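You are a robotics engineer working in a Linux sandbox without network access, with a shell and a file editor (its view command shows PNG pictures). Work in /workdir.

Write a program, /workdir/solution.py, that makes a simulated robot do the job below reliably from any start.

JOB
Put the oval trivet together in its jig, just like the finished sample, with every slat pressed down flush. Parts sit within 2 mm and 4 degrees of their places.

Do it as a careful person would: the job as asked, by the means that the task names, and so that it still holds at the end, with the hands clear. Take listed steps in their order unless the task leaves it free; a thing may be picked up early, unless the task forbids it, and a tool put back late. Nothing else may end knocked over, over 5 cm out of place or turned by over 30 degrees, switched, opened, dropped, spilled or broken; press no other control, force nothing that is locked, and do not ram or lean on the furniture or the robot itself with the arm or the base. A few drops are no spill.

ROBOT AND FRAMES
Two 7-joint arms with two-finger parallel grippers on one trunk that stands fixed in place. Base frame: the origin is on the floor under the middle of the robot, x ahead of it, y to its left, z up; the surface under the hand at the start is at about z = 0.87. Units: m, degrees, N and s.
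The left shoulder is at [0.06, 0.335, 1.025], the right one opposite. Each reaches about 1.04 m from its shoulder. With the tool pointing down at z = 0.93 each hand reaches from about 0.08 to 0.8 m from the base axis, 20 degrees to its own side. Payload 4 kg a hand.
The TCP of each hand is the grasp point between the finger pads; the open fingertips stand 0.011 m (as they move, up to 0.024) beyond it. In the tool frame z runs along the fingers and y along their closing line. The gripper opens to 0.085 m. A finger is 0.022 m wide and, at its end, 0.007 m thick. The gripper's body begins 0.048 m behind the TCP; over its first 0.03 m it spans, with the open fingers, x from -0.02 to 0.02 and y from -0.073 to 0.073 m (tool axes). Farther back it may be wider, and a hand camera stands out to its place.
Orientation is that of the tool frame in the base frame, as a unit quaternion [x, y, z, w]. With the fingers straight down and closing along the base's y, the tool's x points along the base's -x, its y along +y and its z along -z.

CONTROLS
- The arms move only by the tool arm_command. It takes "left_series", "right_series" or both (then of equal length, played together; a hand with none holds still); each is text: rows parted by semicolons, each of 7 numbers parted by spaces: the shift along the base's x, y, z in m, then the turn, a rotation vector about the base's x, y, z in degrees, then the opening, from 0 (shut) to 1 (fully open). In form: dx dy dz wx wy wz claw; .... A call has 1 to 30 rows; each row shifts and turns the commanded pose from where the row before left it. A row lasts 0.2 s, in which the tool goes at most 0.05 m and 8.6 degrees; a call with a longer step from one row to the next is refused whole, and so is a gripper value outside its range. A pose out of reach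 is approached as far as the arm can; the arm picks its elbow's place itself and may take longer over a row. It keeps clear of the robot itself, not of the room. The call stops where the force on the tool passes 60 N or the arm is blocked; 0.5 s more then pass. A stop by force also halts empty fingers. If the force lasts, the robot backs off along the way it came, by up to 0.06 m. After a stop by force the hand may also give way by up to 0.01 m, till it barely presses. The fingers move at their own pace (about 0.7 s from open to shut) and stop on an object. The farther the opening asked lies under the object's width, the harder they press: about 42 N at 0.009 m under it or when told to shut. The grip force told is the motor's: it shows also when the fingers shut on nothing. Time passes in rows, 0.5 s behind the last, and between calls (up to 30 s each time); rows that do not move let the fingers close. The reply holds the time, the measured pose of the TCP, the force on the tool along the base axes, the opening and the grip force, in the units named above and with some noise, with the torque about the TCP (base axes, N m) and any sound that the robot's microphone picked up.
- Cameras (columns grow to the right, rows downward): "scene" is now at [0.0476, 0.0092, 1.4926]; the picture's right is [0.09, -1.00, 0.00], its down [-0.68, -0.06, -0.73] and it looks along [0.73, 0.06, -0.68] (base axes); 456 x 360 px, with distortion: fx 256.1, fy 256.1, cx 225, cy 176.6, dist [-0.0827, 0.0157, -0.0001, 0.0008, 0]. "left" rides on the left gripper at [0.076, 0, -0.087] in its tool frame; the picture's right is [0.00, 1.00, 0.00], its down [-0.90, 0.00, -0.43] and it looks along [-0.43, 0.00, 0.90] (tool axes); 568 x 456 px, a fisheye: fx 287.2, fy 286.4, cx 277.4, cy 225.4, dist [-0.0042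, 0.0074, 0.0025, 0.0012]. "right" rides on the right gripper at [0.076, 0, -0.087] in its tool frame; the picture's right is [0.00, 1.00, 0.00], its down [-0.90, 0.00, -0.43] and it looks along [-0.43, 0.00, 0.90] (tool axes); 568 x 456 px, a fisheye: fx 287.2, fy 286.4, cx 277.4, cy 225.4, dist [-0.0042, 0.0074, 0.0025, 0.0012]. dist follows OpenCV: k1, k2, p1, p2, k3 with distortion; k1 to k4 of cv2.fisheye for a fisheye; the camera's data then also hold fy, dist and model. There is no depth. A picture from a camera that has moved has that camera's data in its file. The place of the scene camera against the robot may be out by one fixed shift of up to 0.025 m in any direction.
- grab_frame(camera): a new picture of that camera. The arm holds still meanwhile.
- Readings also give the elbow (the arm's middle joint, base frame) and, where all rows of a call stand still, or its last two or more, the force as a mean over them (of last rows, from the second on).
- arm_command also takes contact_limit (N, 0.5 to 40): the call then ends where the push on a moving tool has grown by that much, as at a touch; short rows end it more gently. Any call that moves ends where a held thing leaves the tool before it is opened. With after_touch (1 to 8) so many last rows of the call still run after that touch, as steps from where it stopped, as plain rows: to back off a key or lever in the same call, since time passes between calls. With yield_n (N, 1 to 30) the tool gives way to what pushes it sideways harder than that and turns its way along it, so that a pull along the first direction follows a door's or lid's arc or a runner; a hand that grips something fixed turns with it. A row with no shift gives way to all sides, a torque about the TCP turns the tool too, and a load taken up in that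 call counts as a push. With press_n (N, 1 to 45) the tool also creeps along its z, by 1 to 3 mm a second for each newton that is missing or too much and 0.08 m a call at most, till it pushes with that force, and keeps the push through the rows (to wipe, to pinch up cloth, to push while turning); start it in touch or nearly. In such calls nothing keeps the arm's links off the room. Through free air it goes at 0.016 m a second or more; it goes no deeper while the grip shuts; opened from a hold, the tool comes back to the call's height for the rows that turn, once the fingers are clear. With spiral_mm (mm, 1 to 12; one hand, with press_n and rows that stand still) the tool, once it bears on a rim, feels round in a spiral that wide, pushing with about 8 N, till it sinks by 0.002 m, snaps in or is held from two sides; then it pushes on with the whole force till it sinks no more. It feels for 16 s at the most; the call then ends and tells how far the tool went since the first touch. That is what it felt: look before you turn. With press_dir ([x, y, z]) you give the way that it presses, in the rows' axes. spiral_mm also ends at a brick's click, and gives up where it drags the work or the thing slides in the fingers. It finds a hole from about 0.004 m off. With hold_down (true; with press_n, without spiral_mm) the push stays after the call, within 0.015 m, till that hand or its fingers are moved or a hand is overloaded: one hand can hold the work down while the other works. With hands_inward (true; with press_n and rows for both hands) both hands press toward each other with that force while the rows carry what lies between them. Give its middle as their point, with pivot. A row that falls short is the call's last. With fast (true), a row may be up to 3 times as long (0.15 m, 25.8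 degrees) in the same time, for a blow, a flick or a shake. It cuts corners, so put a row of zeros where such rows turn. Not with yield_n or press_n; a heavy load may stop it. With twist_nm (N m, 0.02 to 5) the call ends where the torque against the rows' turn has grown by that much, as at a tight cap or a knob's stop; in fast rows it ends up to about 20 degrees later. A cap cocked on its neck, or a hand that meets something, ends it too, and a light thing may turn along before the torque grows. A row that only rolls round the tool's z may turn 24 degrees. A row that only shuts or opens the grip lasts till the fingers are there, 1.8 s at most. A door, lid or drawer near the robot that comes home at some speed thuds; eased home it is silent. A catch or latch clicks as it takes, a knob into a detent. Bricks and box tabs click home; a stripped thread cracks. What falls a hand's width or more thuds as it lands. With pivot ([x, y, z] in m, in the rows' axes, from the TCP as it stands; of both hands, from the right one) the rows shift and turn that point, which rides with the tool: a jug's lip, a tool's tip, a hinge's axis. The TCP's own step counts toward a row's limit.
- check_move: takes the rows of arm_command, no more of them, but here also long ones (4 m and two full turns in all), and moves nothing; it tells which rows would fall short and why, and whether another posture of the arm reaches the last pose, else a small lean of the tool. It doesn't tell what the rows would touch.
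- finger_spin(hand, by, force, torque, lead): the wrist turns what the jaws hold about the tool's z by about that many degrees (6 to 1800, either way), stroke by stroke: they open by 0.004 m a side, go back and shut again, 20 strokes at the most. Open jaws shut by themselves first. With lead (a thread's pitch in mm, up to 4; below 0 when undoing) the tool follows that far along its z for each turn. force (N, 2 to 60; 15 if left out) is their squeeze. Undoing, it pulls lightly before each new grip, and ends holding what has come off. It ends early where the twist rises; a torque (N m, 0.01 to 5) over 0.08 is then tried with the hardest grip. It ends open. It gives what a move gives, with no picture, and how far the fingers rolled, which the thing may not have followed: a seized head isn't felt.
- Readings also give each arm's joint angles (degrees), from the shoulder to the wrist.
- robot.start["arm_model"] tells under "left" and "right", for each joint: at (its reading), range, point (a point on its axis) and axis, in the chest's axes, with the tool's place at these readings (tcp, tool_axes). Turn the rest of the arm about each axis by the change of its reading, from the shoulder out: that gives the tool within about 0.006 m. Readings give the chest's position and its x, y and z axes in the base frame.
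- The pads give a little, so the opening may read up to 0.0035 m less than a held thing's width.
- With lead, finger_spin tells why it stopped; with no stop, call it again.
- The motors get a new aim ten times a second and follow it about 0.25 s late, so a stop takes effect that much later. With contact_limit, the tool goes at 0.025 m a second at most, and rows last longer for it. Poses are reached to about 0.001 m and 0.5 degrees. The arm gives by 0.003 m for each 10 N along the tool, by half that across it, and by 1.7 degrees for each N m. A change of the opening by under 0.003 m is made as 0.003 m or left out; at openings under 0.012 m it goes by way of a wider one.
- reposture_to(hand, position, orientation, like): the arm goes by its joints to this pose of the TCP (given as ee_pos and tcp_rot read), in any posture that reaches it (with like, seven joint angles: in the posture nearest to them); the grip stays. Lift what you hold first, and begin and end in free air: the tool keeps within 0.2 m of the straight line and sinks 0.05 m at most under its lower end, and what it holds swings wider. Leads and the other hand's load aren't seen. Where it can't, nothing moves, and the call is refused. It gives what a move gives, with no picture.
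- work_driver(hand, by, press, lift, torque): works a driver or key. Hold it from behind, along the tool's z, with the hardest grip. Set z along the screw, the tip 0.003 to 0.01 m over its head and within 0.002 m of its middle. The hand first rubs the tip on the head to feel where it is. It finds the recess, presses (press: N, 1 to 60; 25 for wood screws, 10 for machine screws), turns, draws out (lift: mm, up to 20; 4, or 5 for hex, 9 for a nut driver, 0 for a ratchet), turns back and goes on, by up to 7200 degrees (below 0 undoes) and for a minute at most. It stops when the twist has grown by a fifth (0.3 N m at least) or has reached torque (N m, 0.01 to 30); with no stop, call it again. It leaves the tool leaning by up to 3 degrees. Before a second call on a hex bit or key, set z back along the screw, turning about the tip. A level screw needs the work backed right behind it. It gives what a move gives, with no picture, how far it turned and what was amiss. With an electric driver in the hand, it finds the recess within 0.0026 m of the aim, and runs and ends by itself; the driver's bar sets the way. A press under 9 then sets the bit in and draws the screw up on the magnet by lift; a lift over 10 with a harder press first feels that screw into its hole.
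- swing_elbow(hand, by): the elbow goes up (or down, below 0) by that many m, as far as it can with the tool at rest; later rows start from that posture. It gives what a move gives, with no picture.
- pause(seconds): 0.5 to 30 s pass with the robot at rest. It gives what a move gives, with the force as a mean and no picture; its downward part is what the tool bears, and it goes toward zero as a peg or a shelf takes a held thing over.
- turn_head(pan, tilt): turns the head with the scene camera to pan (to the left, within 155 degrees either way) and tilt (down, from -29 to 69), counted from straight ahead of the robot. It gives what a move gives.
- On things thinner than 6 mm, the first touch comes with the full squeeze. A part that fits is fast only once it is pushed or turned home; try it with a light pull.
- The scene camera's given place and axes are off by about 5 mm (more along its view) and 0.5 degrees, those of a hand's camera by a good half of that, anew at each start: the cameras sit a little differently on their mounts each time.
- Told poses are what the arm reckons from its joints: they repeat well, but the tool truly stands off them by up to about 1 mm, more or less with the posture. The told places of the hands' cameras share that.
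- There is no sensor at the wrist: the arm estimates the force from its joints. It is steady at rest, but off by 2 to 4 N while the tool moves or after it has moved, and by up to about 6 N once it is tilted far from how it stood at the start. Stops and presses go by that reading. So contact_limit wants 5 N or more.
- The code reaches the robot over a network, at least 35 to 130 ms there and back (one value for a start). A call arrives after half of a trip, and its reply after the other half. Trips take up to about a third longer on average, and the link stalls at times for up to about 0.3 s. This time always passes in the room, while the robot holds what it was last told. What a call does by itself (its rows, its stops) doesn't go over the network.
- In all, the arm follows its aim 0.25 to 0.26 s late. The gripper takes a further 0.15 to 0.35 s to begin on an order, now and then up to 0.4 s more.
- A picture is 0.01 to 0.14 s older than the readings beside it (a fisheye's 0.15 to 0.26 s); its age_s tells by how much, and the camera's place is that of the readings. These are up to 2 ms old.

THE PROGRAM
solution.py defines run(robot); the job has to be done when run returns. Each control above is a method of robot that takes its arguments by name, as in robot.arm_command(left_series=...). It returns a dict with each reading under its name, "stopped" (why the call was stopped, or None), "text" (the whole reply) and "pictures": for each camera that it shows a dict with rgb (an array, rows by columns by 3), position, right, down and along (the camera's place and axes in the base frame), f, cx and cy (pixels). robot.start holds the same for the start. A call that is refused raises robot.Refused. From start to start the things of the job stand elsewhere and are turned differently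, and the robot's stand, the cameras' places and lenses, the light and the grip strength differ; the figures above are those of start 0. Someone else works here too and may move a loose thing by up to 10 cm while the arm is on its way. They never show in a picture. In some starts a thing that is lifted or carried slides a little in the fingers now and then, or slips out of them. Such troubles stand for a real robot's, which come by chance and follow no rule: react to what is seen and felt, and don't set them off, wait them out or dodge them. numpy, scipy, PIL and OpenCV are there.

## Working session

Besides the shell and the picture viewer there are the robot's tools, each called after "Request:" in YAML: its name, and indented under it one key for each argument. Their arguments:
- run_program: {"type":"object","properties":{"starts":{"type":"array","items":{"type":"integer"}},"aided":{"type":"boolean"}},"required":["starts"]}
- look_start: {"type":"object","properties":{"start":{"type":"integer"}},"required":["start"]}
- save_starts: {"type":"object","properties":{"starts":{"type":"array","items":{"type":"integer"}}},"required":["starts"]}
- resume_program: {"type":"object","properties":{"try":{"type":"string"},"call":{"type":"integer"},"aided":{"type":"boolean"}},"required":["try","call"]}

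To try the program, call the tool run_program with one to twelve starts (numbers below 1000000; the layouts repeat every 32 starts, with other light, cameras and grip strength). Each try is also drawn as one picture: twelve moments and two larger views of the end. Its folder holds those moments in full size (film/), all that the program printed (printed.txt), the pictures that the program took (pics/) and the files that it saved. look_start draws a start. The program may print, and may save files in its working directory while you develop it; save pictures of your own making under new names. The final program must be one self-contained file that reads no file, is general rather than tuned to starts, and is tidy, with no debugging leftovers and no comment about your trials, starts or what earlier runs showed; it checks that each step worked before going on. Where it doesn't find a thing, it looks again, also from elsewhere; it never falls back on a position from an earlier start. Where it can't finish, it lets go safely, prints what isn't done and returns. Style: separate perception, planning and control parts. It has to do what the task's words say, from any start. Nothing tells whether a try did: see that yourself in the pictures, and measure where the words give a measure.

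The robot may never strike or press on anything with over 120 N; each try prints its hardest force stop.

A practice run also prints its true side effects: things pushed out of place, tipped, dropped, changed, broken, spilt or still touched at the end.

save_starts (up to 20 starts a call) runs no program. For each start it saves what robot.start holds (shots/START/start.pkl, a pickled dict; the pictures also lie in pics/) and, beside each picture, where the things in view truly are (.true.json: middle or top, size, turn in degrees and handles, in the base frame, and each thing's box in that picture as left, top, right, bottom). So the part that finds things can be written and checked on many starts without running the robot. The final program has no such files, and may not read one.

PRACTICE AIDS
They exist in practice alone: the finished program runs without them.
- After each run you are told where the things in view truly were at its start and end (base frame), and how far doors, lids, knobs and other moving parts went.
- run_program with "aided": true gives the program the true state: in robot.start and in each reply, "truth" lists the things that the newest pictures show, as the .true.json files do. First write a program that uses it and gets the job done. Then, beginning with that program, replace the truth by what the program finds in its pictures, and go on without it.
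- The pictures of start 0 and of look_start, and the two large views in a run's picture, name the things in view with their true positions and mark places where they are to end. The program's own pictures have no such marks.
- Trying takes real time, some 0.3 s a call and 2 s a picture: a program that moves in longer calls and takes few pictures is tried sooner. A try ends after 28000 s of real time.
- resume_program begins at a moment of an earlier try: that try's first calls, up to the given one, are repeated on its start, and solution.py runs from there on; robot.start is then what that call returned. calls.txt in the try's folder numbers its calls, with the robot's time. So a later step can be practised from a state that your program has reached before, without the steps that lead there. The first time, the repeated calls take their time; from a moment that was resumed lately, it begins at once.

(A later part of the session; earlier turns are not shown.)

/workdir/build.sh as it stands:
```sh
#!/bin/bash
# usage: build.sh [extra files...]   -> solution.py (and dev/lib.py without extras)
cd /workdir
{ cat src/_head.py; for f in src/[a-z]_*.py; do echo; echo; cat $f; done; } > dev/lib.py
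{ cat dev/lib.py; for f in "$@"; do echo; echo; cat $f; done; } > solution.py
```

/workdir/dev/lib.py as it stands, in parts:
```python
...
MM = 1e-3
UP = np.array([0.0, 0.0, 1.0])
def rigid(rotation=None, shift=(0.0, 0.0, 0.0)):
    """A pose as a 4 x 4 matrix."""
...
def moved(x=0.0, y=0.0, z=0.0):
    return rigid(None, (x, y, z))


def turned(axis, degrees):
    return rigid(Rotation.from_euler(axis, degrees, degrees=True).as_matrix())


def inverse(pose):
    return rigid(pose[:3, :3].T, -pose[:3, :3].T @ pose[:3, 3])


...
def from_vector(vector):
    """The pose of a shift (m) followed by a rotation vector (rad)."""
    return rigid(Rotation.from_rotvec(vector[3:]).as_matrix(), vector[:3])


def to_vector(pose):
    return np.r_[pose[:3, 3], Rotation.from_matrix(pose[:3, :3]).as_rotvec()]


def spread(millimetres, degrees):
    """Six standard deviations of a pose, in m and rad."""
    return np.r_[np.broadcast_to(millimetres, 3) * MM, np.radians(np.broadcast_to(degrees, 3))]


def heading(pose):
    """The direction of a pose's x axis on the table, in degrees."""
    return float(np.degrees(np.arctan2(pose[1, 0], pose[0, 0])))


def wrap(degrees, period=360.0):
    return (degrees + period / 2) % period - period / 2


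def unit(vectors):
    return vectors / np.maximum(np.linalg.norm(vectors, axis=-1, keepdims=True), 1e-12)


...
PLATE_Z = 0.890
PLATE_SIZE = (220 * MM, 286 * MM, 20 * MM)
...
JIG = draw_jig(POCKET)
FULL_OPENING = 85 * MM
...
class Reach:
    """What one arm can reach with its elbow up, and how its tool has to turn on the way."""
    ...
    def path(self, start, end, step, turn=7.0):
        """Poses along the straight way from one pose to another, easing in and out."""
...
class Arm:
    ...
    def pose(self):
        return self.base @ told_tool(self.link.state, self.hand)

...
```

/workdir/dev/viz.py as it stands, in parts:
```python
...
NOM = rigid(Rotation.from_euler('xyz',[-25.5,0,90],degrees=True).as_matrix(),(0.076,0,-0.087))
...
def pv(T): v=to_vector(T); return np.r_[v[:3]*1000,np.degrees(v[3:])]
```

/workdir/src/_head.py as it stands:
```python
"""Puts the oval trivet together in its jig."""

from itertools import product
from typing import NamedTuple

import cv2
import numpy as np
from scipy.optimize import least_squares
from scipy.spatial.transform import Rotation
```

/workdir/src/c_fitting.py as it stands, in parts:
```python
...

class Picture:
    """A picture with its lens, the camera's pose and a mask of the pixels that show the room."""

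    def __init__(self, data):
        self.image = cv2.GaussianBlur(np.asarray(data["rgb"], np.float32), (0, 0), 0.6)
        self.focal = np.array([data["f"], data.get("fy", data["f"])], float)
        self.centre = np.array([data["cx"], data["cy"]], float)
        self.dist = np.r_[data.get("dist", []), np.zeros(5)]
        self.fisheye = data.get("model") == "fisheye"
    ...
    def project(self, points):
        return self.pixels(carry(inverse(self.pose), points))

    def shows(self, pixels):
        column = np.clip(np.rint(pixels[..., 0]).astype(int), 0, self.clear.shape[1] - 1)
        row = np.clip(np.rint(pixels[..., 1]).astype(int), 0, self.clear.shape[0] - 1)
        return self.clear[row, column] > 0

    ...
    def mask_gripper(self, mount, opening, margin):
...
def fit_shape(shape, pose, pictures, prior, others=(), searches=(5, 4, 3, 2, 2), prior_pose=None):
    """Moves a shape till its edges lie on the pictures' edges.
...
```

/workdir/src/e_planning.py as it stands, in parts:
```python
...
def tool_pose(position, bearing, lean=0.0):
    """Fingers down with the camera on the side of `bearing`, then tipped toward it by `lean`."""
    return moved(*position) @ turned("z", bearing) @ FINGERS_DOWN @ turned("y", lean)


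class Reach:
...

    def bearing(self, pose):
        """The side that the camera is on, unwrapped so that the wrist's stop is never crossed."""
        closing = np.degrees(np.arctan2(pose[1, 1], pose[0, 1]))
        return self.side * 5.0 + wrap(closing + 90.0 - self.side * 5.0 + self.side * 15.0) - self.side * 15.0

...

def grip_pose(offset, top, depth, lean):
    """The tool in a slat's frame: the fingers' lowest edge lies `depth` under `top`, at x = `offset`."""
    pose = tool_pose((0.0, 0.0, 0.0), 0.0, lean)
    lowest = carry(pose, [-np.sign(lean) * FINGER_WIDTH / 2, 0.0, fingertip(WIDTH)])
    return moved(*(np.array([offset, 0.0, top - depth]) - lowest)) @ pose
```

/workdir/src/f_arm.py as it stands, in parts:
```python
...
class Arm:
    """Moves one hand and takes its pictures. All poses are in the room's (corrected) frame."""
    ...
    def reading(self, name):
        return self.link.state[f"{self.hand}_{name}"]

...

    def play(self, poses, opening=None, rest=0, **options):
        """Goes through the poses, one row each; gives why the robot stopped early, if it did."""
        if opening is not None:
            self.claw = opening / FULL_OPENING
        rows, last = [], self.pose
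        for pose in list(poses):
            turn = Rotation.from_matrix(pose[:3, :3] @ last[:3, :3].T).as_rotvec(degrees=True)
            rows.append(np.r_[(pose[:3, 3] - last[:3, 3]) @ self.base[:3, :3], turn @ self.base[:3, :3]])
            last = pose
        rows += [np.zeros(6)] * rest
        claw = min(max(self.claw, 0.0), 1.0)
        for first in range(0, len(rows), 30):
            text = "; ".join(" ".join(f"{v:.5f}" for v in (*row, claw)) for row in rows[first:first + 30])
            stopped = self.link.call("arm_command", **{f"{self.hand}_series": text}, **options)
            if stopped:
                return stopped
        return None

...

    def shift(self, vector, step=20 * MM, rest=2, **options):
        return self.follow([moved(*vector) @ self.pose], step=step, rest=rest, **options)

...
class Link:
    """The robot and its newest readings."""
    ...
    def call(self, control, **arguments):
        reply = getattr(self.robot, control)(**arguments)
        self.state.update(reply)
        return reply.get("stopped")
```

```bash
cd /workdir && cut -c1-200 runs/009_start0/printed.txt | head -150
```

```text
calib 6 [ 1.05 -1.74  3.04  0.25 -0.22  0.12] [-1.06  0.68  2.19  0.04  0.07  0.  ] [659.62  49.81 888.56  -0.04  -0.07  -0.09] 8.503883476286102
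calib 6 [-0.23  1.44 -2.52 -0.11 -0.28 -0.16] [-0.61  0.91  0.78  0.03  0.01 -0.09] [659.95  50.46 889.34  -0.03  -0.01  -0.  ] 1.263237374937773
== short maple
  lean 25 roll 0
  lifted [ 0.1  -0.06  0.32  0.77  0.09  0.08] 0.76 126
  over: held [ 0.01 -0.05  0.05 -0.76  0.01  0.  ] 0.75 jig [ 0.05 -0.15  0.21  0.13  0.01  0.01] 0.98 err [-0.11 -0.1  -1.15 -0.66 -0.05  0.02]
   top [ 0.45 -0.39 12.9  -0.21  0.05 -0.13] [ 1.1 -0.7  1.1]  []
   spi [ 0.24 -0.38  2.44  0.49 -1.44 -0.31] [ 6.4 -3.6  7. ]  ['the left tool went since the first touch: [-0.0008, 0.0004, -0.0042]']
  over: held [-0.43  0.06  0.11 -0.81  0.12  0.19] 0.77 jig [ 0.36 -0.01  0.35  0.13 -0.03  0.01] 0.98 err [-0.04 -0.5   2.33  0.52 -1.38 -0.05]
   after [-0.26 -0.48  2.18  0.48 -1.77  0.  ] 0.85 ends -0.5 4.9
      press 0.051000000000000004 ['12: 0.6 (10)', '20: 0.5 (20)', '30: 0.4 (30)']
   pressed [ 0.55 -0.11  0.86  0.17  0.39  0.13] 0.83 ends 1.5 0.3
== long maple
  lean 25 roll 0
  lifted [ 0.21 -0.18  1.2   0.13 -0.17 -0.26] 0.85 159
  over: held [ 0.04 -0.07 -0.01 -0.2  -0.07  0.09] 0.81 jig [ 0.15 -0.26  0.3   0.12 -0.07  0.  ] 0.97 err [-0.91 -0.35 -0.19 -0.39 -0.09  0.2 ]
   top [ 0.15 -0.05 13.07  0.01  0.5   0.29] [-0.3 -0.4 -0.8]  []
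   spi [-0.64 -0.01  3.03  0.25 -1.33 -0.07] [-1.2 -0.8 18.5]  ['the left tool went since the first touch: [-0.0002, 0.0009, -0.0044]']
  over: held [ 0.    0.01  0.16 -0.41 -0.16  0.31] 0.82 jig [ 0.12  0.32 -0.06  0.09 -0.02  0.03] 0.96 err [-0.06  0.05  3.61  0.08 -1.4   0.11]
   after [-0.3   0.13  3.51  0.11 -1.57  0.11] 0.91 ends 0.2 6.9
      press 0.085 ['12: 4.9 (10)', '20: 0.9 (20)', '30: 0.8 (30)']
   pressed [ 0.63  0.32  0.74 -1.    0.07  0.06] 0.88 ends 0.9 0.6
== purpleheart
  lean 25 roll 0
  lifted [-0.34 -0.05  0.59  0.04 -0.15  0.12] 0.88 158
  over: held [ 0.   -0.2  -0.05 -0.01  0.02  0.07] 0.79 jig [ 0.1  -0.03 -0.08  0.08 -0.03  0.01] 0.98 err [-1.21 -0.54 -0.06 -0.07 -0.06  0.12]
   top [ 0.29 -0.27 12.64 -0.12 -0.06 -0.39] [-1.2 -1.8 -1.6]  []
   spi [ 0.68  0.09  0.95  0.19 -0.56  0.43] [ 0.2 -0.3  1.9] : it sank and bears ag ['the left tool went since the first touch: [-0.0004, 0.0001, -0.007]']
  over: held [-0.11 -0.2  -0.16  0.04  0.58 -0.16] 0.82 jig [ 0.19 -0.48 -0.06  0.1  -0.01  0.04] 0.98 err [ 0.13 -0.06  0.8   0.22  0.01  0.06]
   after [0.37 0.33 0.59 0.73 0.21 0.02] 0.84 ends 1.1 0.1
== long maple
  lean 25 roll 10
  lifted [-0.48 -0.36  0.79 -0.4   0.26 -0.46] 0.80 161
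  over: held [ 0.05 -0.02 -0.07 -0.59 -0.   -0.01] 0.87 jig [ 0.   -0.41 -0.09  0.09 -0.04  0.02] 0.98 err [-0.11 -0.04  0.05 -0.58  0.11 -0.05]
   top [ 0.05  0.1  12.92 -0.01 -0.3  -0.01] [0.7 0.3 0.6]  []
   spi [-0.36  0.12  2.12 -0.45 -0.29  0.47] [-0.7  0.4  9.4]  ['the left tool went since the first touch: [0.0, 0.0003, -0.0043]']
  over: held [ 0.16 -0.11  0.26  0.19 -0.45 -0.31] 0.80 jig [-0.07 -0.24 -0.36  0.11 -0.07  0.01] 0.95 err [-0.05  0.09  2.74  0.29 -0.75  0.18]
   after [-0.   -0.17  2.72  0.15 -0.52  0.21] 0.89 ends 1.6 3.8
      press 0.085 ['12: 2.3 (11)', '20: 0.4 (20)', '30: 0.3 (31)']
   pressed [ 0.14 -0.06  0.97 -0.47  0.1   0.15] 0.92 ends 1.2 0.7
== short maple
  lean 25 roll 0
  lifted [-0.06 -0.12  0.21  0.12  0.12  0.42] 0.81 118
  over: held [-0.01  0.08 -0.02  0.29  0.   -0.06] 0.82 jig [-0.03 -0.12  0.06  0.1  -0.01  0.01] 0.96 err [-0.3   0.69 -0.27  0.17 -0.17 -0.07]
   top [-0.1  -0.41 13.63  0.17 -0.17 -0.07] [ 1.1 -2.1  0.6]  []
   spi [ 0.13  0.28  2.39 -0.18 -1.5   0.03] [2.6 2.5 7.7]  ['the left tool went since the first touch: [0.0003, 0.0005, -0.0039]']
  over: held [-0.23  0.1   0.11  0.1   0.   -0.07] 0.74 jig [-0.05 -0.11 -0.18  0.11 -0.06  0.02] 0.94 err [-0.09  0.32  2.8  -0.43 -1.5   0.  ]
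   after [-0.    0.5   2.53  0.13 -1.25  0.1 ] 0.88 ends 0.6 4.4
      press 0.051000000000000004 ['12: 0.7 (9)', '20: 0.6 (20)', '30: 0.5 (31)']
   pressed [ 0.39 -0.11  0.37  0.52  0.59  0.05] 0.89 ends 1.3 -0.5
== padauk
  lean 25 roll 0
  lifted [ 0.15  0.09 -1.87 -0.08 -0.47 -0.13] 0.98 94
  over: held [ 0.01  0.07 -0.02 -0.02  0.09  0.07] 0.88 jig [ 0.12 -0.01  0.22  0.04 -0.04 -0.08] 0.82 err [-0.15  0.04 -0.34 -0.12  0.15 -0.12]
   top [ 0.94  0.54 26.91 -0.12 -0.21 -0.12] [-0.8  1.2 -1.2]  []
   step [ 1.14  0.34 25.91 -0.12 -0.21 -0.12] [-0.1  1.8 -0.9]  []
   step [ 1.23  0.24 23.21 -0.12 -0.21 -0.12] [-0.2  2.3 -0.5]  []
   step [ 0.93  0.24 20.91 -0.12 -0.21 -0.12] [-0.3  1.8 -0.1]  []
   step [ 0.93  0.61 20.61 -0.09 -0.21 -0.23] [0.3 2.1 1.6]  []
   step [ 1.18  0.41 18.26 -0.01 -0.32 -0.09] [-0.9  2.1  2.2]  []
   step [ 1.08  0.41 16.86 -0.01 -0.32 -0.09] [-0.3  1.5  2.6]  []
   step [ 0.98  0.31 15.86 -0.09 -0.32 -0.23] [-0.2  0.6  3.2]  []
   step [ 1.28  0.51 14.66 -0.01 -0.32 -0.09] [-0.3  0.1  5.3]  []
   step [ 0.93  0.62 12.41 -0.01 -0.43 -0.09] [0.1 0.5 4. ]  []
   step [ 0.77  0.82 10.56 -0.01 -0.32 -0.09] [0.  2.1 5.1]  []
   step [ 0.92  0.52  9.51 -0.01 -0.21 -0.09] [-1.1  1.8  6.1]  []
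   step [ 0.92  0.49  9.41  0.11 -0.21 -0.07] [-2.   1.3  8.7]  []
   step [ 1.02  0.18  9.21  0.18 -0.21 -0.41] [-2.4  1.  10.9]  []
   step [ 1.12  0.05  8.91  0.29 -0.21 -0.38] [-3.3  0.6 13.4]  []
   step [ 1.17  0.05  8.86  0.29 -0.32 -0.38] [-2.8 -0.4 14.5]  []
   step [ 1.13 -0.05  8.71  0.29 -0.43 -0.38] [-3.6 -1.  16.8]  []
   spi [ 1.45 -0.5   2.77  0.03 -2.65  0.26] [0.8 2.2 1.6] ): it sank and bears a ['the right tool went since the first touch: [-0.0009, -0.0005, -0.0069]']
  over: held [-1.21  0.09 -1.15  0.03  0.28  0.04] 0.98 jig [ 0.13 -0.24 -0.27  0.07  0.01 -0.06] 0.86 err [ 0.24 -0.23  2.09  0.1  -2.54  0.22]
   after [ 0.97 -0.06  4.25  0.01  0.43  0.14] 0.98 ends 5.0 3.5
      press 0 ['8: 1.6 (7)', '15: 1.5 (16)', '25: 1.3 (24)', '35: 1.2 (35)', '45: 1.1 (46)']
      press -0.068 ['8: 1.6 (8)', '15: 1.6 (14)', '25: 1.5 (25)', '35: 1.4 (36)', '45: 1.3 (44)']
      press 0.068 ['8: 1.7 (8)', '15: 1.6 (15)', '25: 1.5 (26)', '35: 1.4 (35)', '45: 1.7 (2)']
   pressed [ 1.14 -0.38  1.74  0.08  0.03  0.06] 0.92 ends 1.8 1.7
== long walnut
  lean 25 roll 0
  lifted [ 0.78  0.08 -1.89  0.05 -1.18 -0.45] 0.99 85
  over: held [ 0.05  0.06 -0.19 -0.08  0.1   0.18] 0.99 jig [ 0.28 -0.16  0.03  0.01  0.02 -0.05] 0.89 err [-0.04  0.5   0.66 -0.17  0.04  0.4 ]
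   top [-0.1  -0.27 26.4   0.28  0.18 -0.09] [-0.9  2.1 -2. ]  []
   spi [ 0.56 -0.31  2.45  0.1  -1.35  0.22] [0.5 1.9 1.6] ): it sank and bears a ['the right tool went since the first touch: [0.0003, -0.0007, -0.0179]']
  over: held [-0.28  0.03 -0.49 -0.03  0.13  0.29] 0.99 jig [-0.24 -0.35 -0.19  0.07  0.04 -0.06] 0.87 err [ 0.73 -0.15  2.38  0.14 -1.29  0.26]
   after [ 0.77 -0.32  4.39  0.04  0.61  0.14] 0.98 ends 5.4 3.4
      press 0 ['8: 3.5 (8)', '15: 1.6 (15)', '25: 1.4 (25)', '35: 1.2 (36)', '45: 1.2 (45)']
      press -0.068 ['8: 1.5 (9)', '15: 1.4 (14)', '25: 1.3 (25)', '35: 1.3 (35)', '45: 1.2 (45)']
      press 0.068 ['8: 1.4 (8)', '15: 1.4 (15)', '25: 1.3 (25)', '35: 1.2 (35)', '45: 1.1 (45)']
   pressed [ 0.64 -0.22  2.22  0.05  1.49 -0.03] 0.84 ends 4.6 -0.2
== long walnut
  lean 25 roll 0
  lifted [ 0.32  0.06 -2.34 -0.09 -1.14 -0.26] 0.99 88
  over: held [ 0.15  0.07 -0.19 -0.06  0.1   0.17] 0.93 jig [ 0.2   0.05 -0.19  0.03  0.01 -0.  ] 0.86 err [ 0.46  0.   -0.13 -0.13  0.06  0.06]
   top [-0.44 -0.   27.27 -0.13  0.06  0.06] [-0.5  2.1  0.4]  []
   step [-0.    0.1  24.33 -0.13  0.17  0.06] [-0.7  1.6  1.1]  []
   step [-0.1   0.   23.43 -0.13  0.17  0.06] [-0.4  1.8  1.3]  []
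   step [-0.03 -0.1  21.57 -0.13 -0.16  0.06] [-0.9  1.8  2.8]  []
   step [-0.16 -0.13 20.73 -0.11 -0.3  -0.05] [-1.5  1.4  3.7]  []
   step [ 0.22  0.04 20.37 -0.08 -0.64 -0.16] [-0.1  1.5  4.5]  []
   step [ 0.12 -0.29 15.71 -0.22 -0.28 -0.08] [0.2 1.1 2.6]  []
   step [ 0.06 -0.23 15.67 -0.11 -0.16 -0.05] [0.  1.1 4.2]  []
   step [ 0.06 -0.26 15.67 -0.09 -0.16 -0.16] [-0.4  0.7  6.7]  []
   step [ 0.19 -0.19 15.37  0.03 -0.41 -0.14] [-1.1  0.5  8.7]  []
   step [ 0.11 -0.39 13.87  0.03 -0.64 -0.14] [0.3 0.8 8.8]  []
   step [ 0.17 -0.29 13.71  0.03 -0.75 -0.14] [-1.8  0.1 10.7]  []
   step [ 0.99 -0.08  7.97  0.03 -0.41 -0.14] [1.6 0.9 7.2]  []
   step [ 0.93 -0.18  7.82  0.03 -0.3  -0.14] [ 0.6  0.4 10.7]  []
   step [ 1.03 -0.18  7.82  0.03 -0.3  -0.14] [ 0.1  0.  13.2]  []
   step [ 0.95 -0.15  7.67  0.   -0.16 -0.03] [-0.4 -0.3 15.6]  []
   step [ 0.95 -0.18  7.57  0.03 -0.16 -0.14] [-0.7 -0.7 16.7]  []
   spi [ 1.19 -0.56  7.47 -0.1  -0.41 -0.64] [-0.5 -2.1  9.5]  ['the right tool went since the first touch: [0.0001, 0.0001, -0.0003]']
  over: held [-0.02  0.21 -0.42 -0.05  0.12  0.63] 0.99 jig [ 0.25 -0.1  -0.13 -0.04  0.05 -0.05] 0.84 err [ 0.96 -0.28  7.24  0.03 -0.45 -0.11]
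   after [ 1.04 -0.19 10.32  0.16  0.75 -0.21] 0.95 ends 11.5 9.1
      press 0 ['8: 4.9 (8)', '15: 2.0 (15)', '25: 1.8 (25)', '35: 1.6 (35)', '45: 1.3 (45)']
      press -0.068 ['8: 1.7 (8)', '15: 1.7 (14)', '25: 1.5 (25)', '35: 1.4 (35)', '45: 1.4 (44)']
      press 0.068 ['8: 1.6 (9)', '15: 1.5 (14)', '25: 1.4 (24)', '35: 1.4 (35)', '45: 1.7 (2)']
   pressed [ 0.65 -0.58  2.13  0.28  0.76 -0.13] 0.79 ends 3.4 0.9
== cherry
  lean 25 roll 0
  lifted [-0.43  0.06  0.78 -0.06 -0.03 -0.44] 0.99 76
  over: held [ 0.1   0.13 -0.08 -0.02  0.08  0.16] 0.93 jig [ 0.41 -0.01  0.15  0.03  0.02 -0.04] 0.91 err [ 0.17 -0.35 -0.28 -0.18 -0.02  0.39]
   top [-0.13  0.41 27.52 -0.08 -0.02 -0.06] [-1.1  2.6 -0.8]  []
   spi [ 1.06 -0.12 12.86  0.11 -1.77 -0.37] [1.1 3.1 1.2] ): it sank and bears a ['the right tool went since the first touch: [0.0, -0.0004, -0.0092]']
  over: held [ 0.07  0.2   0.44 -0.02  0.22  0.41] 1.00 jig [ 0.38 -0.15  0.02  0.09  0.02 -0.08] 0.94 err [ 1.05  0.11 13.55  0.02 -1.54 -0.04]
   after [ 1.09  0.08 12.98  0.   -1.06 -0.06] 1.00 ends 11.4 14.5
      press 0 ['8: 13.5 (8)', '15: 12.0 (15)', '25: 11.9 (25)', '35: 11.8 (35)', '45: 11.6 (45)']
      press -0.068 ['8: 12.3 (7)', '15: 12.1 (14)', '25: 12.0 (24)', '35: 11.8 (34)', '45: 11.4 (44)']
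      press 0.068 ['8: 11.9 (8)', '15: 11.8 (15)', '25: 11.5 (26)', '35: 11.1 (35)', '45: 11.6 (3)']
   pressed [ 1.22 -0.31 12.02  0.08 -0.19  0.07] 1.00 ends 11.7 12.3
```

```bash
cd /workdir
cat > dev/truth.py <<'E'
import json,glob,numpy as np
def things(n):
    out={}
    for f in sorted(glob.glob(f'/workdir/shots/{n}/pics/*.true.json')):
        for t in json.load(open(f))['things']: out[(t['name'],tuple(t['centre']))]=t
    return list(out.values())
E
python3 - <<'E'
import sys; sys.path.insert(0,'dev')
from truth import *; import cv2
ims=[]
for n in range(16):
    T=things(n); im=np.full((330,620,3),255,np.uint8)
    P=lambda x,y:(int((0.66-y)*480),int((1.05-x)*480))
    odd=[]
    for t in sorted(T,key=lambda t:'slat' in t['name']):
        if 'yaw' not in t or 'size' not in t: continue
        c=np.array(t['centre']); a=np.radians(t['yaw']); u=np.array([np.cos(a),np.sin(a)]); v=np.array([-u[1],u[0]])
        pts=np.array([P(*(c[:2]+i*u*t['size'][0]/2+j*v*t['size'][1]/2)) for i,j in ((1,1),(1,-1),(-1,-1),(-1,1))])
        if 'slat' in t['name']:
            ok=abs(c[2]-0.891)<0.0005 and t['tilt']==0
            cv2.fillPoly(im,[pts],(0,0,0) if ok else (0,0,255))
            if not ok: odd.append((t['name'][:-12],t['centre'],t['yaw'],t['tilt']))
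        else: cv2.polylines(im,[pts],True,(200,100,0),1)
    j=[t['centre'][:2]+[t['yaw']] for t in T if t['name']=='trivet jig']
    print(n,j,sum('slat' in t['name'] for t in T),odd)
    cv2.putText(im,str(n),(5,20),0,0.7,(0,0,0),2); ims.append(im)
cv2.imwrite('v/a.png',np.vstack([np.hstack(ims[i:i+3]) for i in range(1,16,3)]))
E
```

```text
0 [[0.66, 0.05, -90.0]] 12 []
1 [[0.61, 0.05, -90.0]] 12 []
2 [[0.66, 0.1, -90.0]] 12 []
3 [[0.56, -0.1, -90.0]] 12 []
4 [] 12 []
5 [[0.61, -0.05, -90.0]] 12 []
6 [[0.61, 0.1, -90.0]] 12 [('short maple', [0.473, 0.482, 0.891], 49.0, 8)]
7 [[0.61, -0.05, -90.0]] 12 []
8 [[0.56, 0.0, -90.0]] 12 []
9 [[0.66, 0.0, -90.0]] 12 []
10 [[0.66, 0.05, -90.0]] 12 []
11 [[0.61, -0.05, -90.0]] 12 []
12 [] 12 []
13 [[0.61, 0.0, -90.0]] 12 []
14 [[0.66, 0.05, -90.0]] 12 []
15 [] 12 []
```

View /workdir/v/a.png

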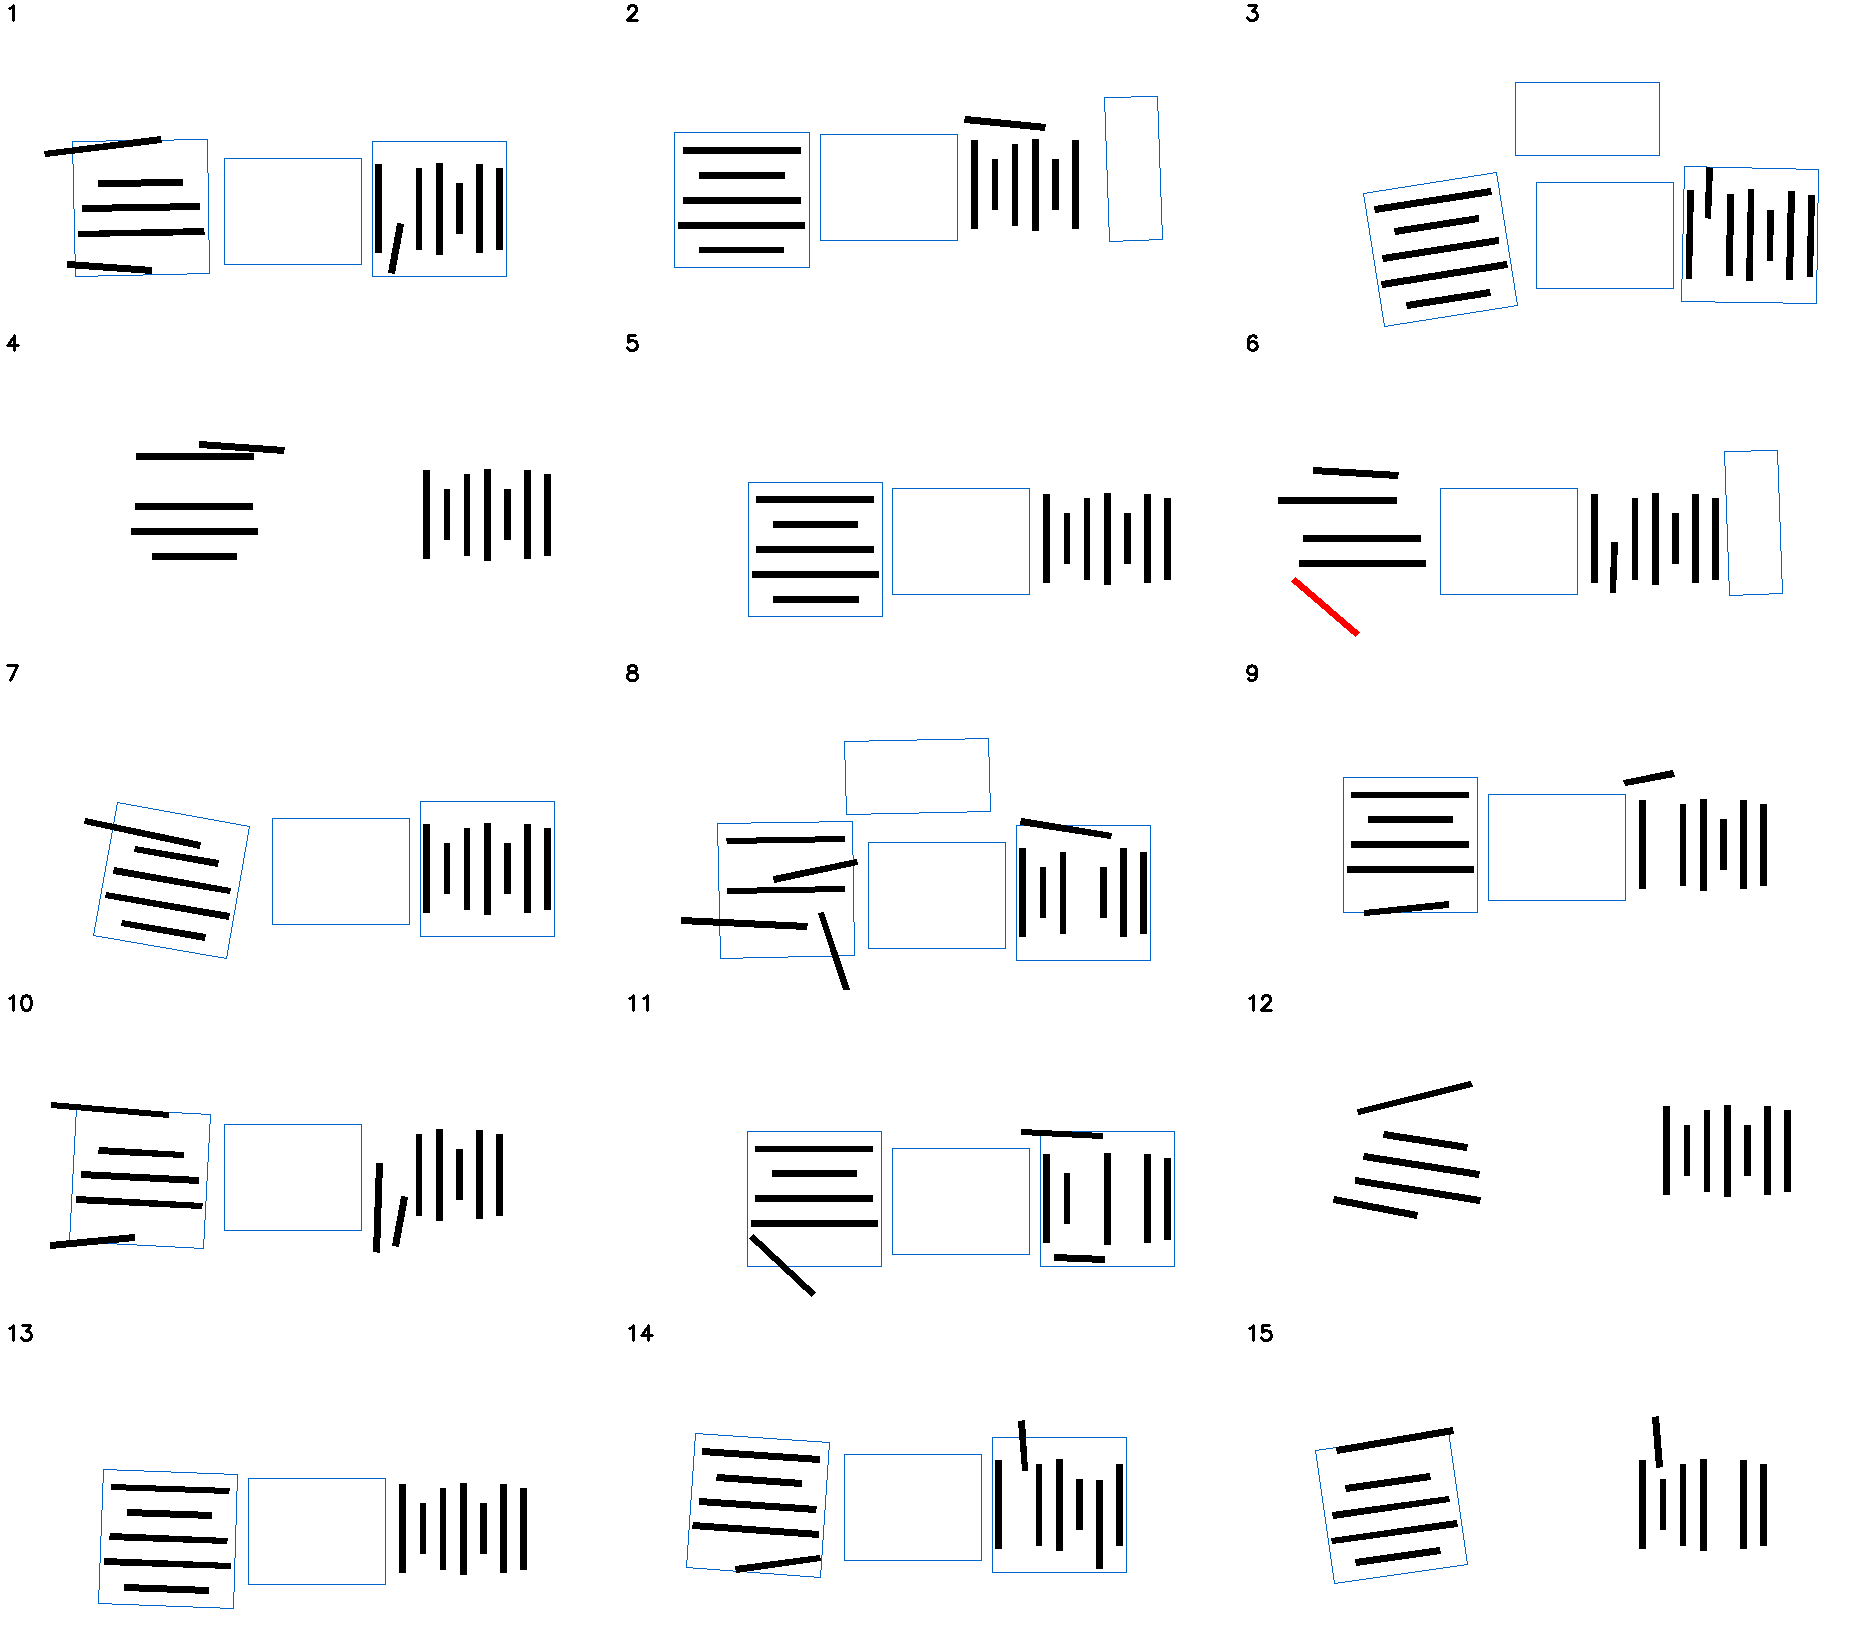

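```bash
cd /workdir && python3 - <<'E'
import sys; sys.path.insert(0,'dev')
from viz import *
for n in range(16):
    s=pickle.load(open(f'shots/{n}/start.pkl','rb'))
    r=Reach(s,'left')
    print(n,s['left_ee_pos'],s['right_ee_pos'],s['left_tcp_rot'],s['chest position'],s['head pan, tilt'] if 'head pan, tilt' in s else '',r.shoulder)
print(s.keys()); print(s['text'][:1500])
E
cat > src/d_finding.py <<'E'
# ======================================================================
# Perception: finding the jig and the slats
# ======================================================================

class Ground:
    """A square grid of cells on a level plane, onto which pictures are laid."""

    def __init__(self, centre, reach, cell):
        self.centre, self.cell = np.array(centre[:2], float), cell
        self.half = int(round(reach / cell))
        steps = np.arange(-self.half, self.half + 1) * cell
        self.points = self.centre + np.stack(np.meshgrid(steps, steps), axis=-1)

    def lay(self, picture, height):
        """The picture's colours in the cells, and which cells it shows."""
        pixels = picture.project(np.dstack([self.points, np.full(self.points.shape[:2], height)]))
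        return picture.colours(pixels), picture.shows(pixels)

    def cut(self, layer, centre, direction, size):
        """A piece of a layer, `size` cells long and wide, whose rows run in the given direction."""
        axes = turned("z", direction)[:2, :2]
        origin = (np.asarray(centre) - self.centre) / self.cell + self.half - axes @ (np.array(size) - 1) / 2
        return cv2.warpAffine(layer, np.column_stack([axes, origin]), size,
                              flags=cv2.INTER_LINEAR | cv2.WARP_INVERSE_MAP)

    def place(self, piece, centre, direction, row, column):
        """Where a cell of such a piece lies."""
        cells = np.array([column, row]) - (np.array(piece.shape[1::-1]) - 1) / 2
        return np.asarray(centre) + turned("z", direction)[:2, :2] @ cells * self.cell


def level_jig(pose):
    """The jig flat on the table, with its x axis pointing away from the robot."""
    return moved(pose[0, 3], pose[1, 3], PLATE_Z) @ turned("z", wrap(heading(pose), 180.0))


def find_jig(pictures, others=()):
    """The jig's pose: a blue rectangle of its size whose edges and pockets fit the drawing."""
    ground = Ground((0.62, 0.0), 0.5, 4 * MM)
    blue = np.zeros(ground.points.shape[:2], np.float32)
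    seen = np.zeros_like(blue)
    for picture in pictures:
        colours, shown = ground.lay(picture, PLATE_Z)
        blue += shown * np.clip((colours[..., 2] - colours[..., 0]) / (colours.sum(axis=2) + 40.0), -0.2, 0.05)
        seen += shown
    blue = np.where(seen > 0, blue / np.maximum(seen, 1), -0.08).astype(np.float32)
    inner = np.rint(np.array(PLATE_SIZE[:2]) / ground.cell).astype(int) // 2 * 2 + 1
    ring = np.prod(inner + 8) - np.prod(inner)
    guesses = []
    for direction in range(-90, 90, 3):
        piece = ground.cut(blue, ground.centre, direction, blue.shape)
        inside, around = (cv2.boxFilter(piece, -1, tuple(size), normalize=False) for size in (inner, inner + 8))
        score = inside / np.prod(inner) - (around - inside) / ring
        row, column = np.unravel_index(np.argmax(score), score.shape)
        guesses.append((score[row, column], direction, ground.place(piece, ground.centre, direction, row, column)))
    for _, direction, place in sorted(guesses, key=lambda guess: -guess[0])[:4]:
        guess = moved(*place, PLATE_Z) @ turned("z", direction)
        fits = [fit_shape(JIG, guess, [picture], spread((8, 8, 3), (0.4, 0.4, 3)), others, WIDE_SEARCH)
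                for picture in pictures]
        best = max(fits, key=lambda fit: fit.support * min(fit.samples, 150))
        if best.support > 0.55 and best.samples > 80:
            return level_jig(best.pose)
    return None


def calibrate(pictures, jig, mount):
    """A hand camera's true mount and the jig's pose as that arm reckons it, from views of the jig."""
    views = []
    for picture in pictures:
        fit = fit_shape(JIG, jig, [picture], spread(6, 1.5), searches=WIDE_SEARCH)
        if fit.support > 0.7 and fit.samples > 100:
            views.append((picture.tool, inverse(picture.pose) @ fit.pose))

    def misses(change):
        to_jig, new_mount = inverse(jig @ from_vector(change[6:])), from_vector(change[:6]) @ mount
        per_view = [to_vector(to_jig @ tool @ new_mount @ view) / spread(0.25, (0.12, 0.12, 0.06))
                    for tool, view in views]
        priors = change / np.r_[spread(3, 0.4), spread((20, 20, 0.8), (0.1, 0.1, 10))]
        return np.concatenate(per_view + [priors])

    while len(views) >= 4:
        change = least_squares(misses, np.zeros(12), x_scale=1e-3, loss="soft_l1", f_scale=2.0).x
        worst = np.abs(misses(change)[:-12]).reshape(-1, 6).max(axis=1)
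        if worst.max() < 4.0:
            return from_vector(change[:6]) @ mount, jig @ from_vector(change[6:])
        del views[int(np.argmax(worst))]
    return None
E
python3 - <<'E'
s=open('/workdir/src/c_fitting.py').read()
s=s.replace("class Picture:","WIDE_SEARCH = (14, 12, 8, 6, 4, 3, 2, 2)\n\n\nclass Picture:",1)
open('/workdir/src/c_fitting.py','w').write(s)
E
./build.sh; cat > dev/t6.py <<'E'
from viz import *
import time
for n in range(16):
    s=pickle.load(open(f'/workdir/shots/{n}/start.pkl','rb')); P=[]
    for h in ('left','right'):
        p=Picture(s['pictures'][h]); p.mask_gripper(NOM,0.085,12); P.append(p)
    t=time.time(); j=find_jig(P); print(n,None if j is None else pv(j),'%.1f'%(time.time()-t))
E
cd dev && python3 t6.py
```

```text
0 [0.4148, 0.1983, 1.1513] [0.3557, -0.1232, 1.1991] [0.0, 1.0, 0.0, 0.0] [-0.0, -0.0002, 1.0248] [5.1, 42.8] [0.06  0.335 1.025]
1 [0.3764, 0.265, 1.1766] [0.4449, -0.1158, 1.0922] [-0.001, 1.0, 0.0, 0.001] [0.0001, 0.0, 1.0248] [5.7, 45.9] [0.065 0.327 1.025]
2 [0.3939, 0.2384, 1.1252] [0.4538, -0.5939, 1.0928] [-0.003, 1.0, 0.0, 0.003] [0.0001, 0.0001, 1.0248] [2.7, 47.2] [0.056 0.334 1.025]
3 [0.4417, 0.1278, 1.0924] [0.3793, -0.2612, 1.1289] [0.0, 1.0, 0.0, 0.0] [0.0, 0.0, 1.025] [-4.8, 51.9] [0.061 0.335 1.025]
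4 [0.351, 0.1349, 1.1613] [0.2923, -0.5915, 1.171] [0.0, 1.0, 0.0, 0.0] [-0.0, 0.0001, 1.0249] [-2.1, 44.7] [0.063 0.335 1.025]
5 [0.3521, 0.1333, 1.1849] [0.3462, -0.1475, 1.2047] [0.0, 1.0, 0.0, 0.0] [0.0001, -0.0001, 1.0247] [-5.0, 46.6] [0.063 0.334 1.025]
6 [0.3264, 0.1876, 1.1962] [0.4662, -0.5766, 1.1294] [0.0, 1.0, 0.0, 0.0] [0.0, -0.0001, 1.0247] [9.5, 46.9] [0.064 0.334 1.025]
7 [0.44, 0.1315, 1.0923] [0.4208, -0.1861, 1.0934] [0.001, 1.0, 0.001, 0.0] [0.0001, 0.0, 1.0248] [-0.6, 37.2] [0.061 0.335 1.025]
8 [0.4376, 0.1413, 1.1268] [0.4236, -0.1788, 1.1531] [0.0, 1.0, 0.0, 0.0] [0.0, 0.0, 1.0246] [3.6, 50.9] [0.061 0.335 1.025]
9 [0.43, 0.1627, 1.1392] [0.3173, -0.5645, 1.1376] [0.0, 1.0, 0.0, -0.001] [-0.0, -0.0002, 1.0249] [-1.5, 47.6] [0.06  0.335 1.025]
10 [0.3749, 0.2667, 1.1976] [0.3708, -0.0651, 1.1785] [0.0, 1.0, 0.0, 0.0] [-0.0001, -0.0001, 1.0247] [5.8, 45.1] [0.061 0.335 1.025]
11 [0.4111, 0.2064, 1.1237] [0.4168, -0.1938, 1.1523] [0.0, 1.0, 0.0, 0.0] [-0.0, 0.0, 1.0249] [-1.6, 48.9] [0.059 0.335 1.025]
12 [0.3376, 0.1653, 1.1999] [0.3064, -0.5752, 1.0921] [0.0, 1.0, 0.0, 0.0] [-0.0, 0.0001, 1.0249] [-2.2, 31.4] [0.062 0.335 1.025]
13 [0.3458, 0.1473, 1.1615] [0.3174, -0.5659, 1.1624] [-0.001, 1.0, 0.0, 0.0] [-0.0002, 0.0, 1.0248] [3.3, 44.6] [0.06  0.335 1.025]
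14 [0.4073, 0.2136, 1.1327] [0.4465, -0.1102, 1.1256] [0.0, 1.0, 0.0, 0.0] [-0.0, 0.0, 1.0249] [3.8, 44.5] [0.058 0.335 1.025]
15 [0.399, 0.2277, 1.169] [0.3322, -0.5504, 1.1655] [0.001, 1.0, 0.0, 0.0] [0.0001, 0.0, 1.0248] [2.1, 39.6] [0.059 0.335 1.025]
dict_keys(['stopped', 'text', 'clock', 'left_ee_pos', 'left_tcp_rot', 'left_ft_force', 'left_ft_torque', 'left_opening', 'left_finger_force', 'left_joint angles', 'left_elbow', 'right_ee_pos', 'right_tcp_rot', 'right_ft_force', 'right_ft_torque', 'right_opening', 'right_finger_force', 'right_joint angles', 'right_elbow', 'chest position', 'chest axes', 'head pan, tilt', 'pictures', 'arm_model'])
clock: 0.0
left_ee_pos: [0.399, 0.2277, 1.169]
left_tcp_rot: [0.001, 1.0, 0.0, 0.0]
left_ft_force: [0.0, 0.0, 0.0]
left_ft_torque: [0.0, 0.0, 0.0]
left_opening: 0.0852
left_finger_force: 0.0
left_joint angles: [-15.6, 8.2, -38.7, 77.0, 5.2, 96.6, 158.0]
left_elbow: [0.1122, 0.3521, 1.4421]
right_ee_pos: [0.3322, -0.5504, 1.1655]
right_tcp_rot: [0.0, 1.0, 0.0, 0.001]
right_ft_force: [0.0, 0.0, 0.0]
right_ft_torque: [0.0, 0.0, 0.0]
right_opening: 0.0852
right_finger_force: 0.0
right_joint angles: [-17.7, 4.7, 24.2, 80.0, -2.0, 95.6, -138.3]
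right_elbow: [0.094, -0.347, 1.4441]
chest position: [0.0001, 0.0, 1.0248]
chest axes: [[1.0, -0.0002, 0.0], [0.0002, 1.0, 0.0], [0.0, 0.0, 1.0]]
head pan, tilt: [2.1, 39.6]
0 [651.026  45.062 890.      0.      0.     -0.525] 0.1
1 [595.595  55.907 890.      0.      0.      0.229] 0.1
2 [660.185  99.72  890.      0.      0.      0.152] 0.1
3 [ 557.256 -102.393  890.       0.       0.      -1.013] 0.1
4 None 0.1
5 [596.016 -52.729 890.      0.      0.     -0.398] 0.1
6 [602.773 101.455 890.      0.      0.      0.017] 0.1
7 [606.588 -50.322 890.      0.      0.     -0.731] 0.1
8 [554.791  -1.354 890.      0.      0.      0.882] 0.1
9 [648.935  -1.045 890.      0.      0.     -1.052] 0.1
10 [658.935  48.357 890.      0.      0.     -0.021] 0.1
11 [608.712 -49.772 890.      0.      0.      0.018] 0.1
12 [667.908 -11.976 890.      0.      0.    -89.994] 0.1
13 [604.918   3.132 890.      0.      0.      2.271] 0.1
14 [651.458  40.6   890.      0.      0.     -0.014] 0.1
15 [644.589  12.612 890.      0.      0.     -0.133] 0.1
```

```bash
cd /workdir && python3 - <<'E'
s=open('src/e_planning.py').read()
a=s.index('    def bearing(self, pose):'); b=s.index('def grip_pose')
s=s[:a]+'''    def span(self, pose):
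        """From the shoulder to the wrist."""
        return pose[:3, 3] - self.hand_length * pose[:3, 2] - self.shoulder

    def azimuth(self, pose):
        span = self.span(pose)
        return np.degrees(np.arctan2(span[1], span[0]))

    def twist(self, pose, wrist_joint=0.0):
        """How far the camera's side is turned from the arm's direction, which the last joint has to do."""
        near = -self.side * wrist_joint
        return near + wrap(np.degrees(np.arctan2(pose[1, 1], pose[0, 1])) + 90.0 - self.azimuth(pose) - near)

    def slack(self, pose):
        """How far (m) the pose lies inside the arm's comfortable reach."""
        span = self.span(pose)
        distance, ahead = np.linalg.norm(span), unit(span)
        stretch = 0.984 * (self.upper_arm + self.forearm) - distance
        along = (distance ** 2 + self.upper_arm ** 2 - self.forearm ** 2) / (2 * distance)
        elbow = along * ahead + np.sqrt(max(self.upper_arm ** 2 - along ** 2, 0.0)) * unit(UP - ahead[2] * ahead)
        bend = np.degrees(np.arccos(np.clip(unit(span - elbow) @ pose[:3, 2], -1, 1)))
        return min(stretch, distance - 0.3, np.hypot(*span[:2]) - 0.17,
                   (112.0 - bend) * 2 * MM, (155.0 - abs(self.twist(pose))) * 2 * MM)

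    def nearest(self, pose, slack=15 * MM):
        """The pose, shifted toward the middle of the arm's range till it is well within reach."""
        way = unit((self.shoulder + [0.45, 0.0, 0.0] - self.span(pose) - self.shoulder) * [1, 1, 0])
        shifted = [moved(*(way * step * 10 * MM)) @ pose for step in range(25)]
        return next((pose for pose in shifted if self.slack(pose) > slack), max(shifted, key=self.slack))

    def path(self, start, end, step, wrist_joint=0.0, turn=7.5):
        """Poses along the straight way from one pose to another, never past the last joint's stop."""
        swing = self.twist(end) + self.azimuth(end) - self.twist(start, wrist_joint) - self.azimuth(start)
        tip = Rotation.from_matrix(start[:3, :3].T @ (turned("z", -swing) @ end)[:3, :3]).as_rotvec()
        way = end[:3, 3] - start[:3, 3]
        rows = max(np.linalg.norm(way) / step, (abs(swing) + np.degrees(np.linalg.norm(tip))) / turn)
        weights = np.ones(max(1, int(np.ceil(rows))))
        if len(weights) > 2 and step > 10 * MM:
            weights = np.r_[0.5, weights[1:], 0.5]
        return [rigid((turned("z", share * swing) @ start)[:3, :3] @ Rotation.from_rotvec(share * tip).as_matrix(),
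                      start[:3, 3] + share * way) for share in np.cumsum(weights) / weights.sum()]


'''+s[b:]
open('src/e_planning.py','w').write(s)
s=open('src/f_arm.py').read()
a=s.index('    def play('); b=s.index('    def shift(')
s=s[:a]+'''    def rows(self, poses):
        """The steps from pose to pose, in the robot's own frame."""
        steps, last = [], self.pose
        for pose in poses:
            turn = Rotation.from_matrix(pose[:3, :3] @ last[:3, :3].T).as_rotvec(degrees=True)
            steps.append(np.r_[(pose[:3, 3] - last[:3, 3]) @ self.base[:3, :3], turn @ self.base[:3, :3]])
            last = pose
        return steps

    def route(self, waypoints, step=40 * MM):
        poses, last, wrist_joint = [], self.pose, self.reading("joint angles")[6]
        for waypoint in waypoints:
            poses += self.reach.path(last, waypoint, step, wrist_joint)
            last, wrist_joint = waypoint, 0.0
        return self.rows(poses)

    def play(self, poses, opening=None, rest=0, **options):
        if opening is not None:
            self.claw = opening / FULL_OPENING
        return self.link.drive({self: self.rows(poses)}, rest, **options)

    def follow(self, waypoints, opening=None, step=40 * MM, rest=2, **options):
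        if opening is not None:
            self.claw = opening / FULL_OPENING
        return self.link.drive({self: self.route(waypoints, step)}, rest, **options)

'''+s[b:]
s+='''
    def drive(self, routes, rest=2, **options):
        """Plays each arm's rows together, then `rest` still rows; gives why the robot stopped early."""
        count = max(len(rows) for rows in routes.values()) + rest
        for first in range(0, count, 30):
            series = {}
            for arm, rows in routes.items():
                padded = (rows + [np.zeros(6)] * count)[first:min(first + 30, count)]
                claw = min(max(arm.claw, 0.0), 1.0)
                series[f"{arm.hand}_series"] = "; ".join(" ".join(f"{v:.5f}" for v in (*row, claw)) for row in padded)
            stopped = self.call("arm_command", **series, **options)
            if stopped:
                return stopped
        return None
'''
open('src/f_arm.py','w').write(s)
E
cat > dev/x5.py <<'E'
import pickle
np.set_printoptions(precision=2,suppress=True,linewidth=170)
def pv(T): v=to_vector(T); return np.r_[v[:3]*1000,np.degrees(v[3:])]
LOG=[]
def run(robot):
    link=Link(robot); L,R=Arm(link,'left'),Arm(link,'right'); arms=(L,R)
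    raw=robot.grab_frame; 
    class Tap:
        def __getattr__(self,n): return getattr(robot,n)
        def grab_frame(self,camera):
            r=robot.grab_frame(camera=camera); LOG.append(dict(hand=camera,data=r['pictures'][camera],truth=r.get('truth'),ee=link.state[camera+'_ee_pos'],op=link.state[camera+'_opening'])); return r
    link.robot=Tap()
    def look(a,tag): p=a.look(); LOG[-1]['tag']=tag; return p
    def both(f):
        T={a:a.reach.nearest(f(a.reach.side)) for a in arms}; s=link.drive({a:a.route([T[a]]) for a in arms})
        for a in arms: chk(a,T[a],s)
    def chk(a,T,s):
        e=pv(inverse(T)@a.pose)
        if s or np.abs(e).max()>3: print('short',a.hand,e,s,a.reading('joint angles'))
    both(lambda s: tool_pose((0.48,s*0.19,1.13),0,25))
    P=[look(a,'overview') for a in arms]
    jig=find_jig(P); x,y=jig[:2,3]
    for dx,dy in ((-0.17,0.24),(-0.03,0.24),(-0.03,0.41),(-0.17,0.41)):
        both(lambda s: tool_pose((x+dx,y+s*dy,1.04),0,25))
        for a in arms: look(a,'board')
    park={a:tool_pose((0.38,a.reach.side*0.48,1.08),-a.reach.side*45,10) for a in arms}
    L.follow([park[L]]); out=[]
    for a in (R,L):
        s=a.reach.side; P=[]
        for (dx,dy,z),b,le in (((-0.04,0.0,0.98),45,25),((-0.08,0.04,0.97),0,0),((-0.06,0.04,1.0),0,25),((-0.06,0.1,0.97),-90,45),((-0.04,0.08,0.98),-90,25),((-0.06,0.06,0.98),-135,0)):
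            T=a.reach.nearest(tool_pose((x+dx,y+s*dy,z),s*b,le)); chk(a,T,a.follow([T],FULL_OPENING)); P.append(look(a,'cal'))
        c=calibrate(P,jig,a.mount); out.append(None if c is None else (pv(c[0]@inverse(a.mount)),pv(c[1])))
        if a is R: a.follow([park[a]])
    pickle.dump(LOG,open('log.pkl','wb'))
    print(pv(jig),*out,sep='\n')
    if abs(robot.start['left_ee_pos'][0]-0.4148)<2e-4:
        L.follow([tool_pose((x,y,0.93),-90,0)],0.0)
        for kw in (dict(press_n=25),dict(press_n=25,spiral_mm=1)):
            L.play([],rest=8,**kw); print(link.state['text'][:900]); z=L.pose[2,3]
            L.play([],rest=3); print('rest',L.force,L.pose[2,3]-z)
            L.shift((0,0,0.02)); print('up',L.force,L.pose[2,3]-z)
E
./build.sh dev/x5.py
```

```text
(no output)
```

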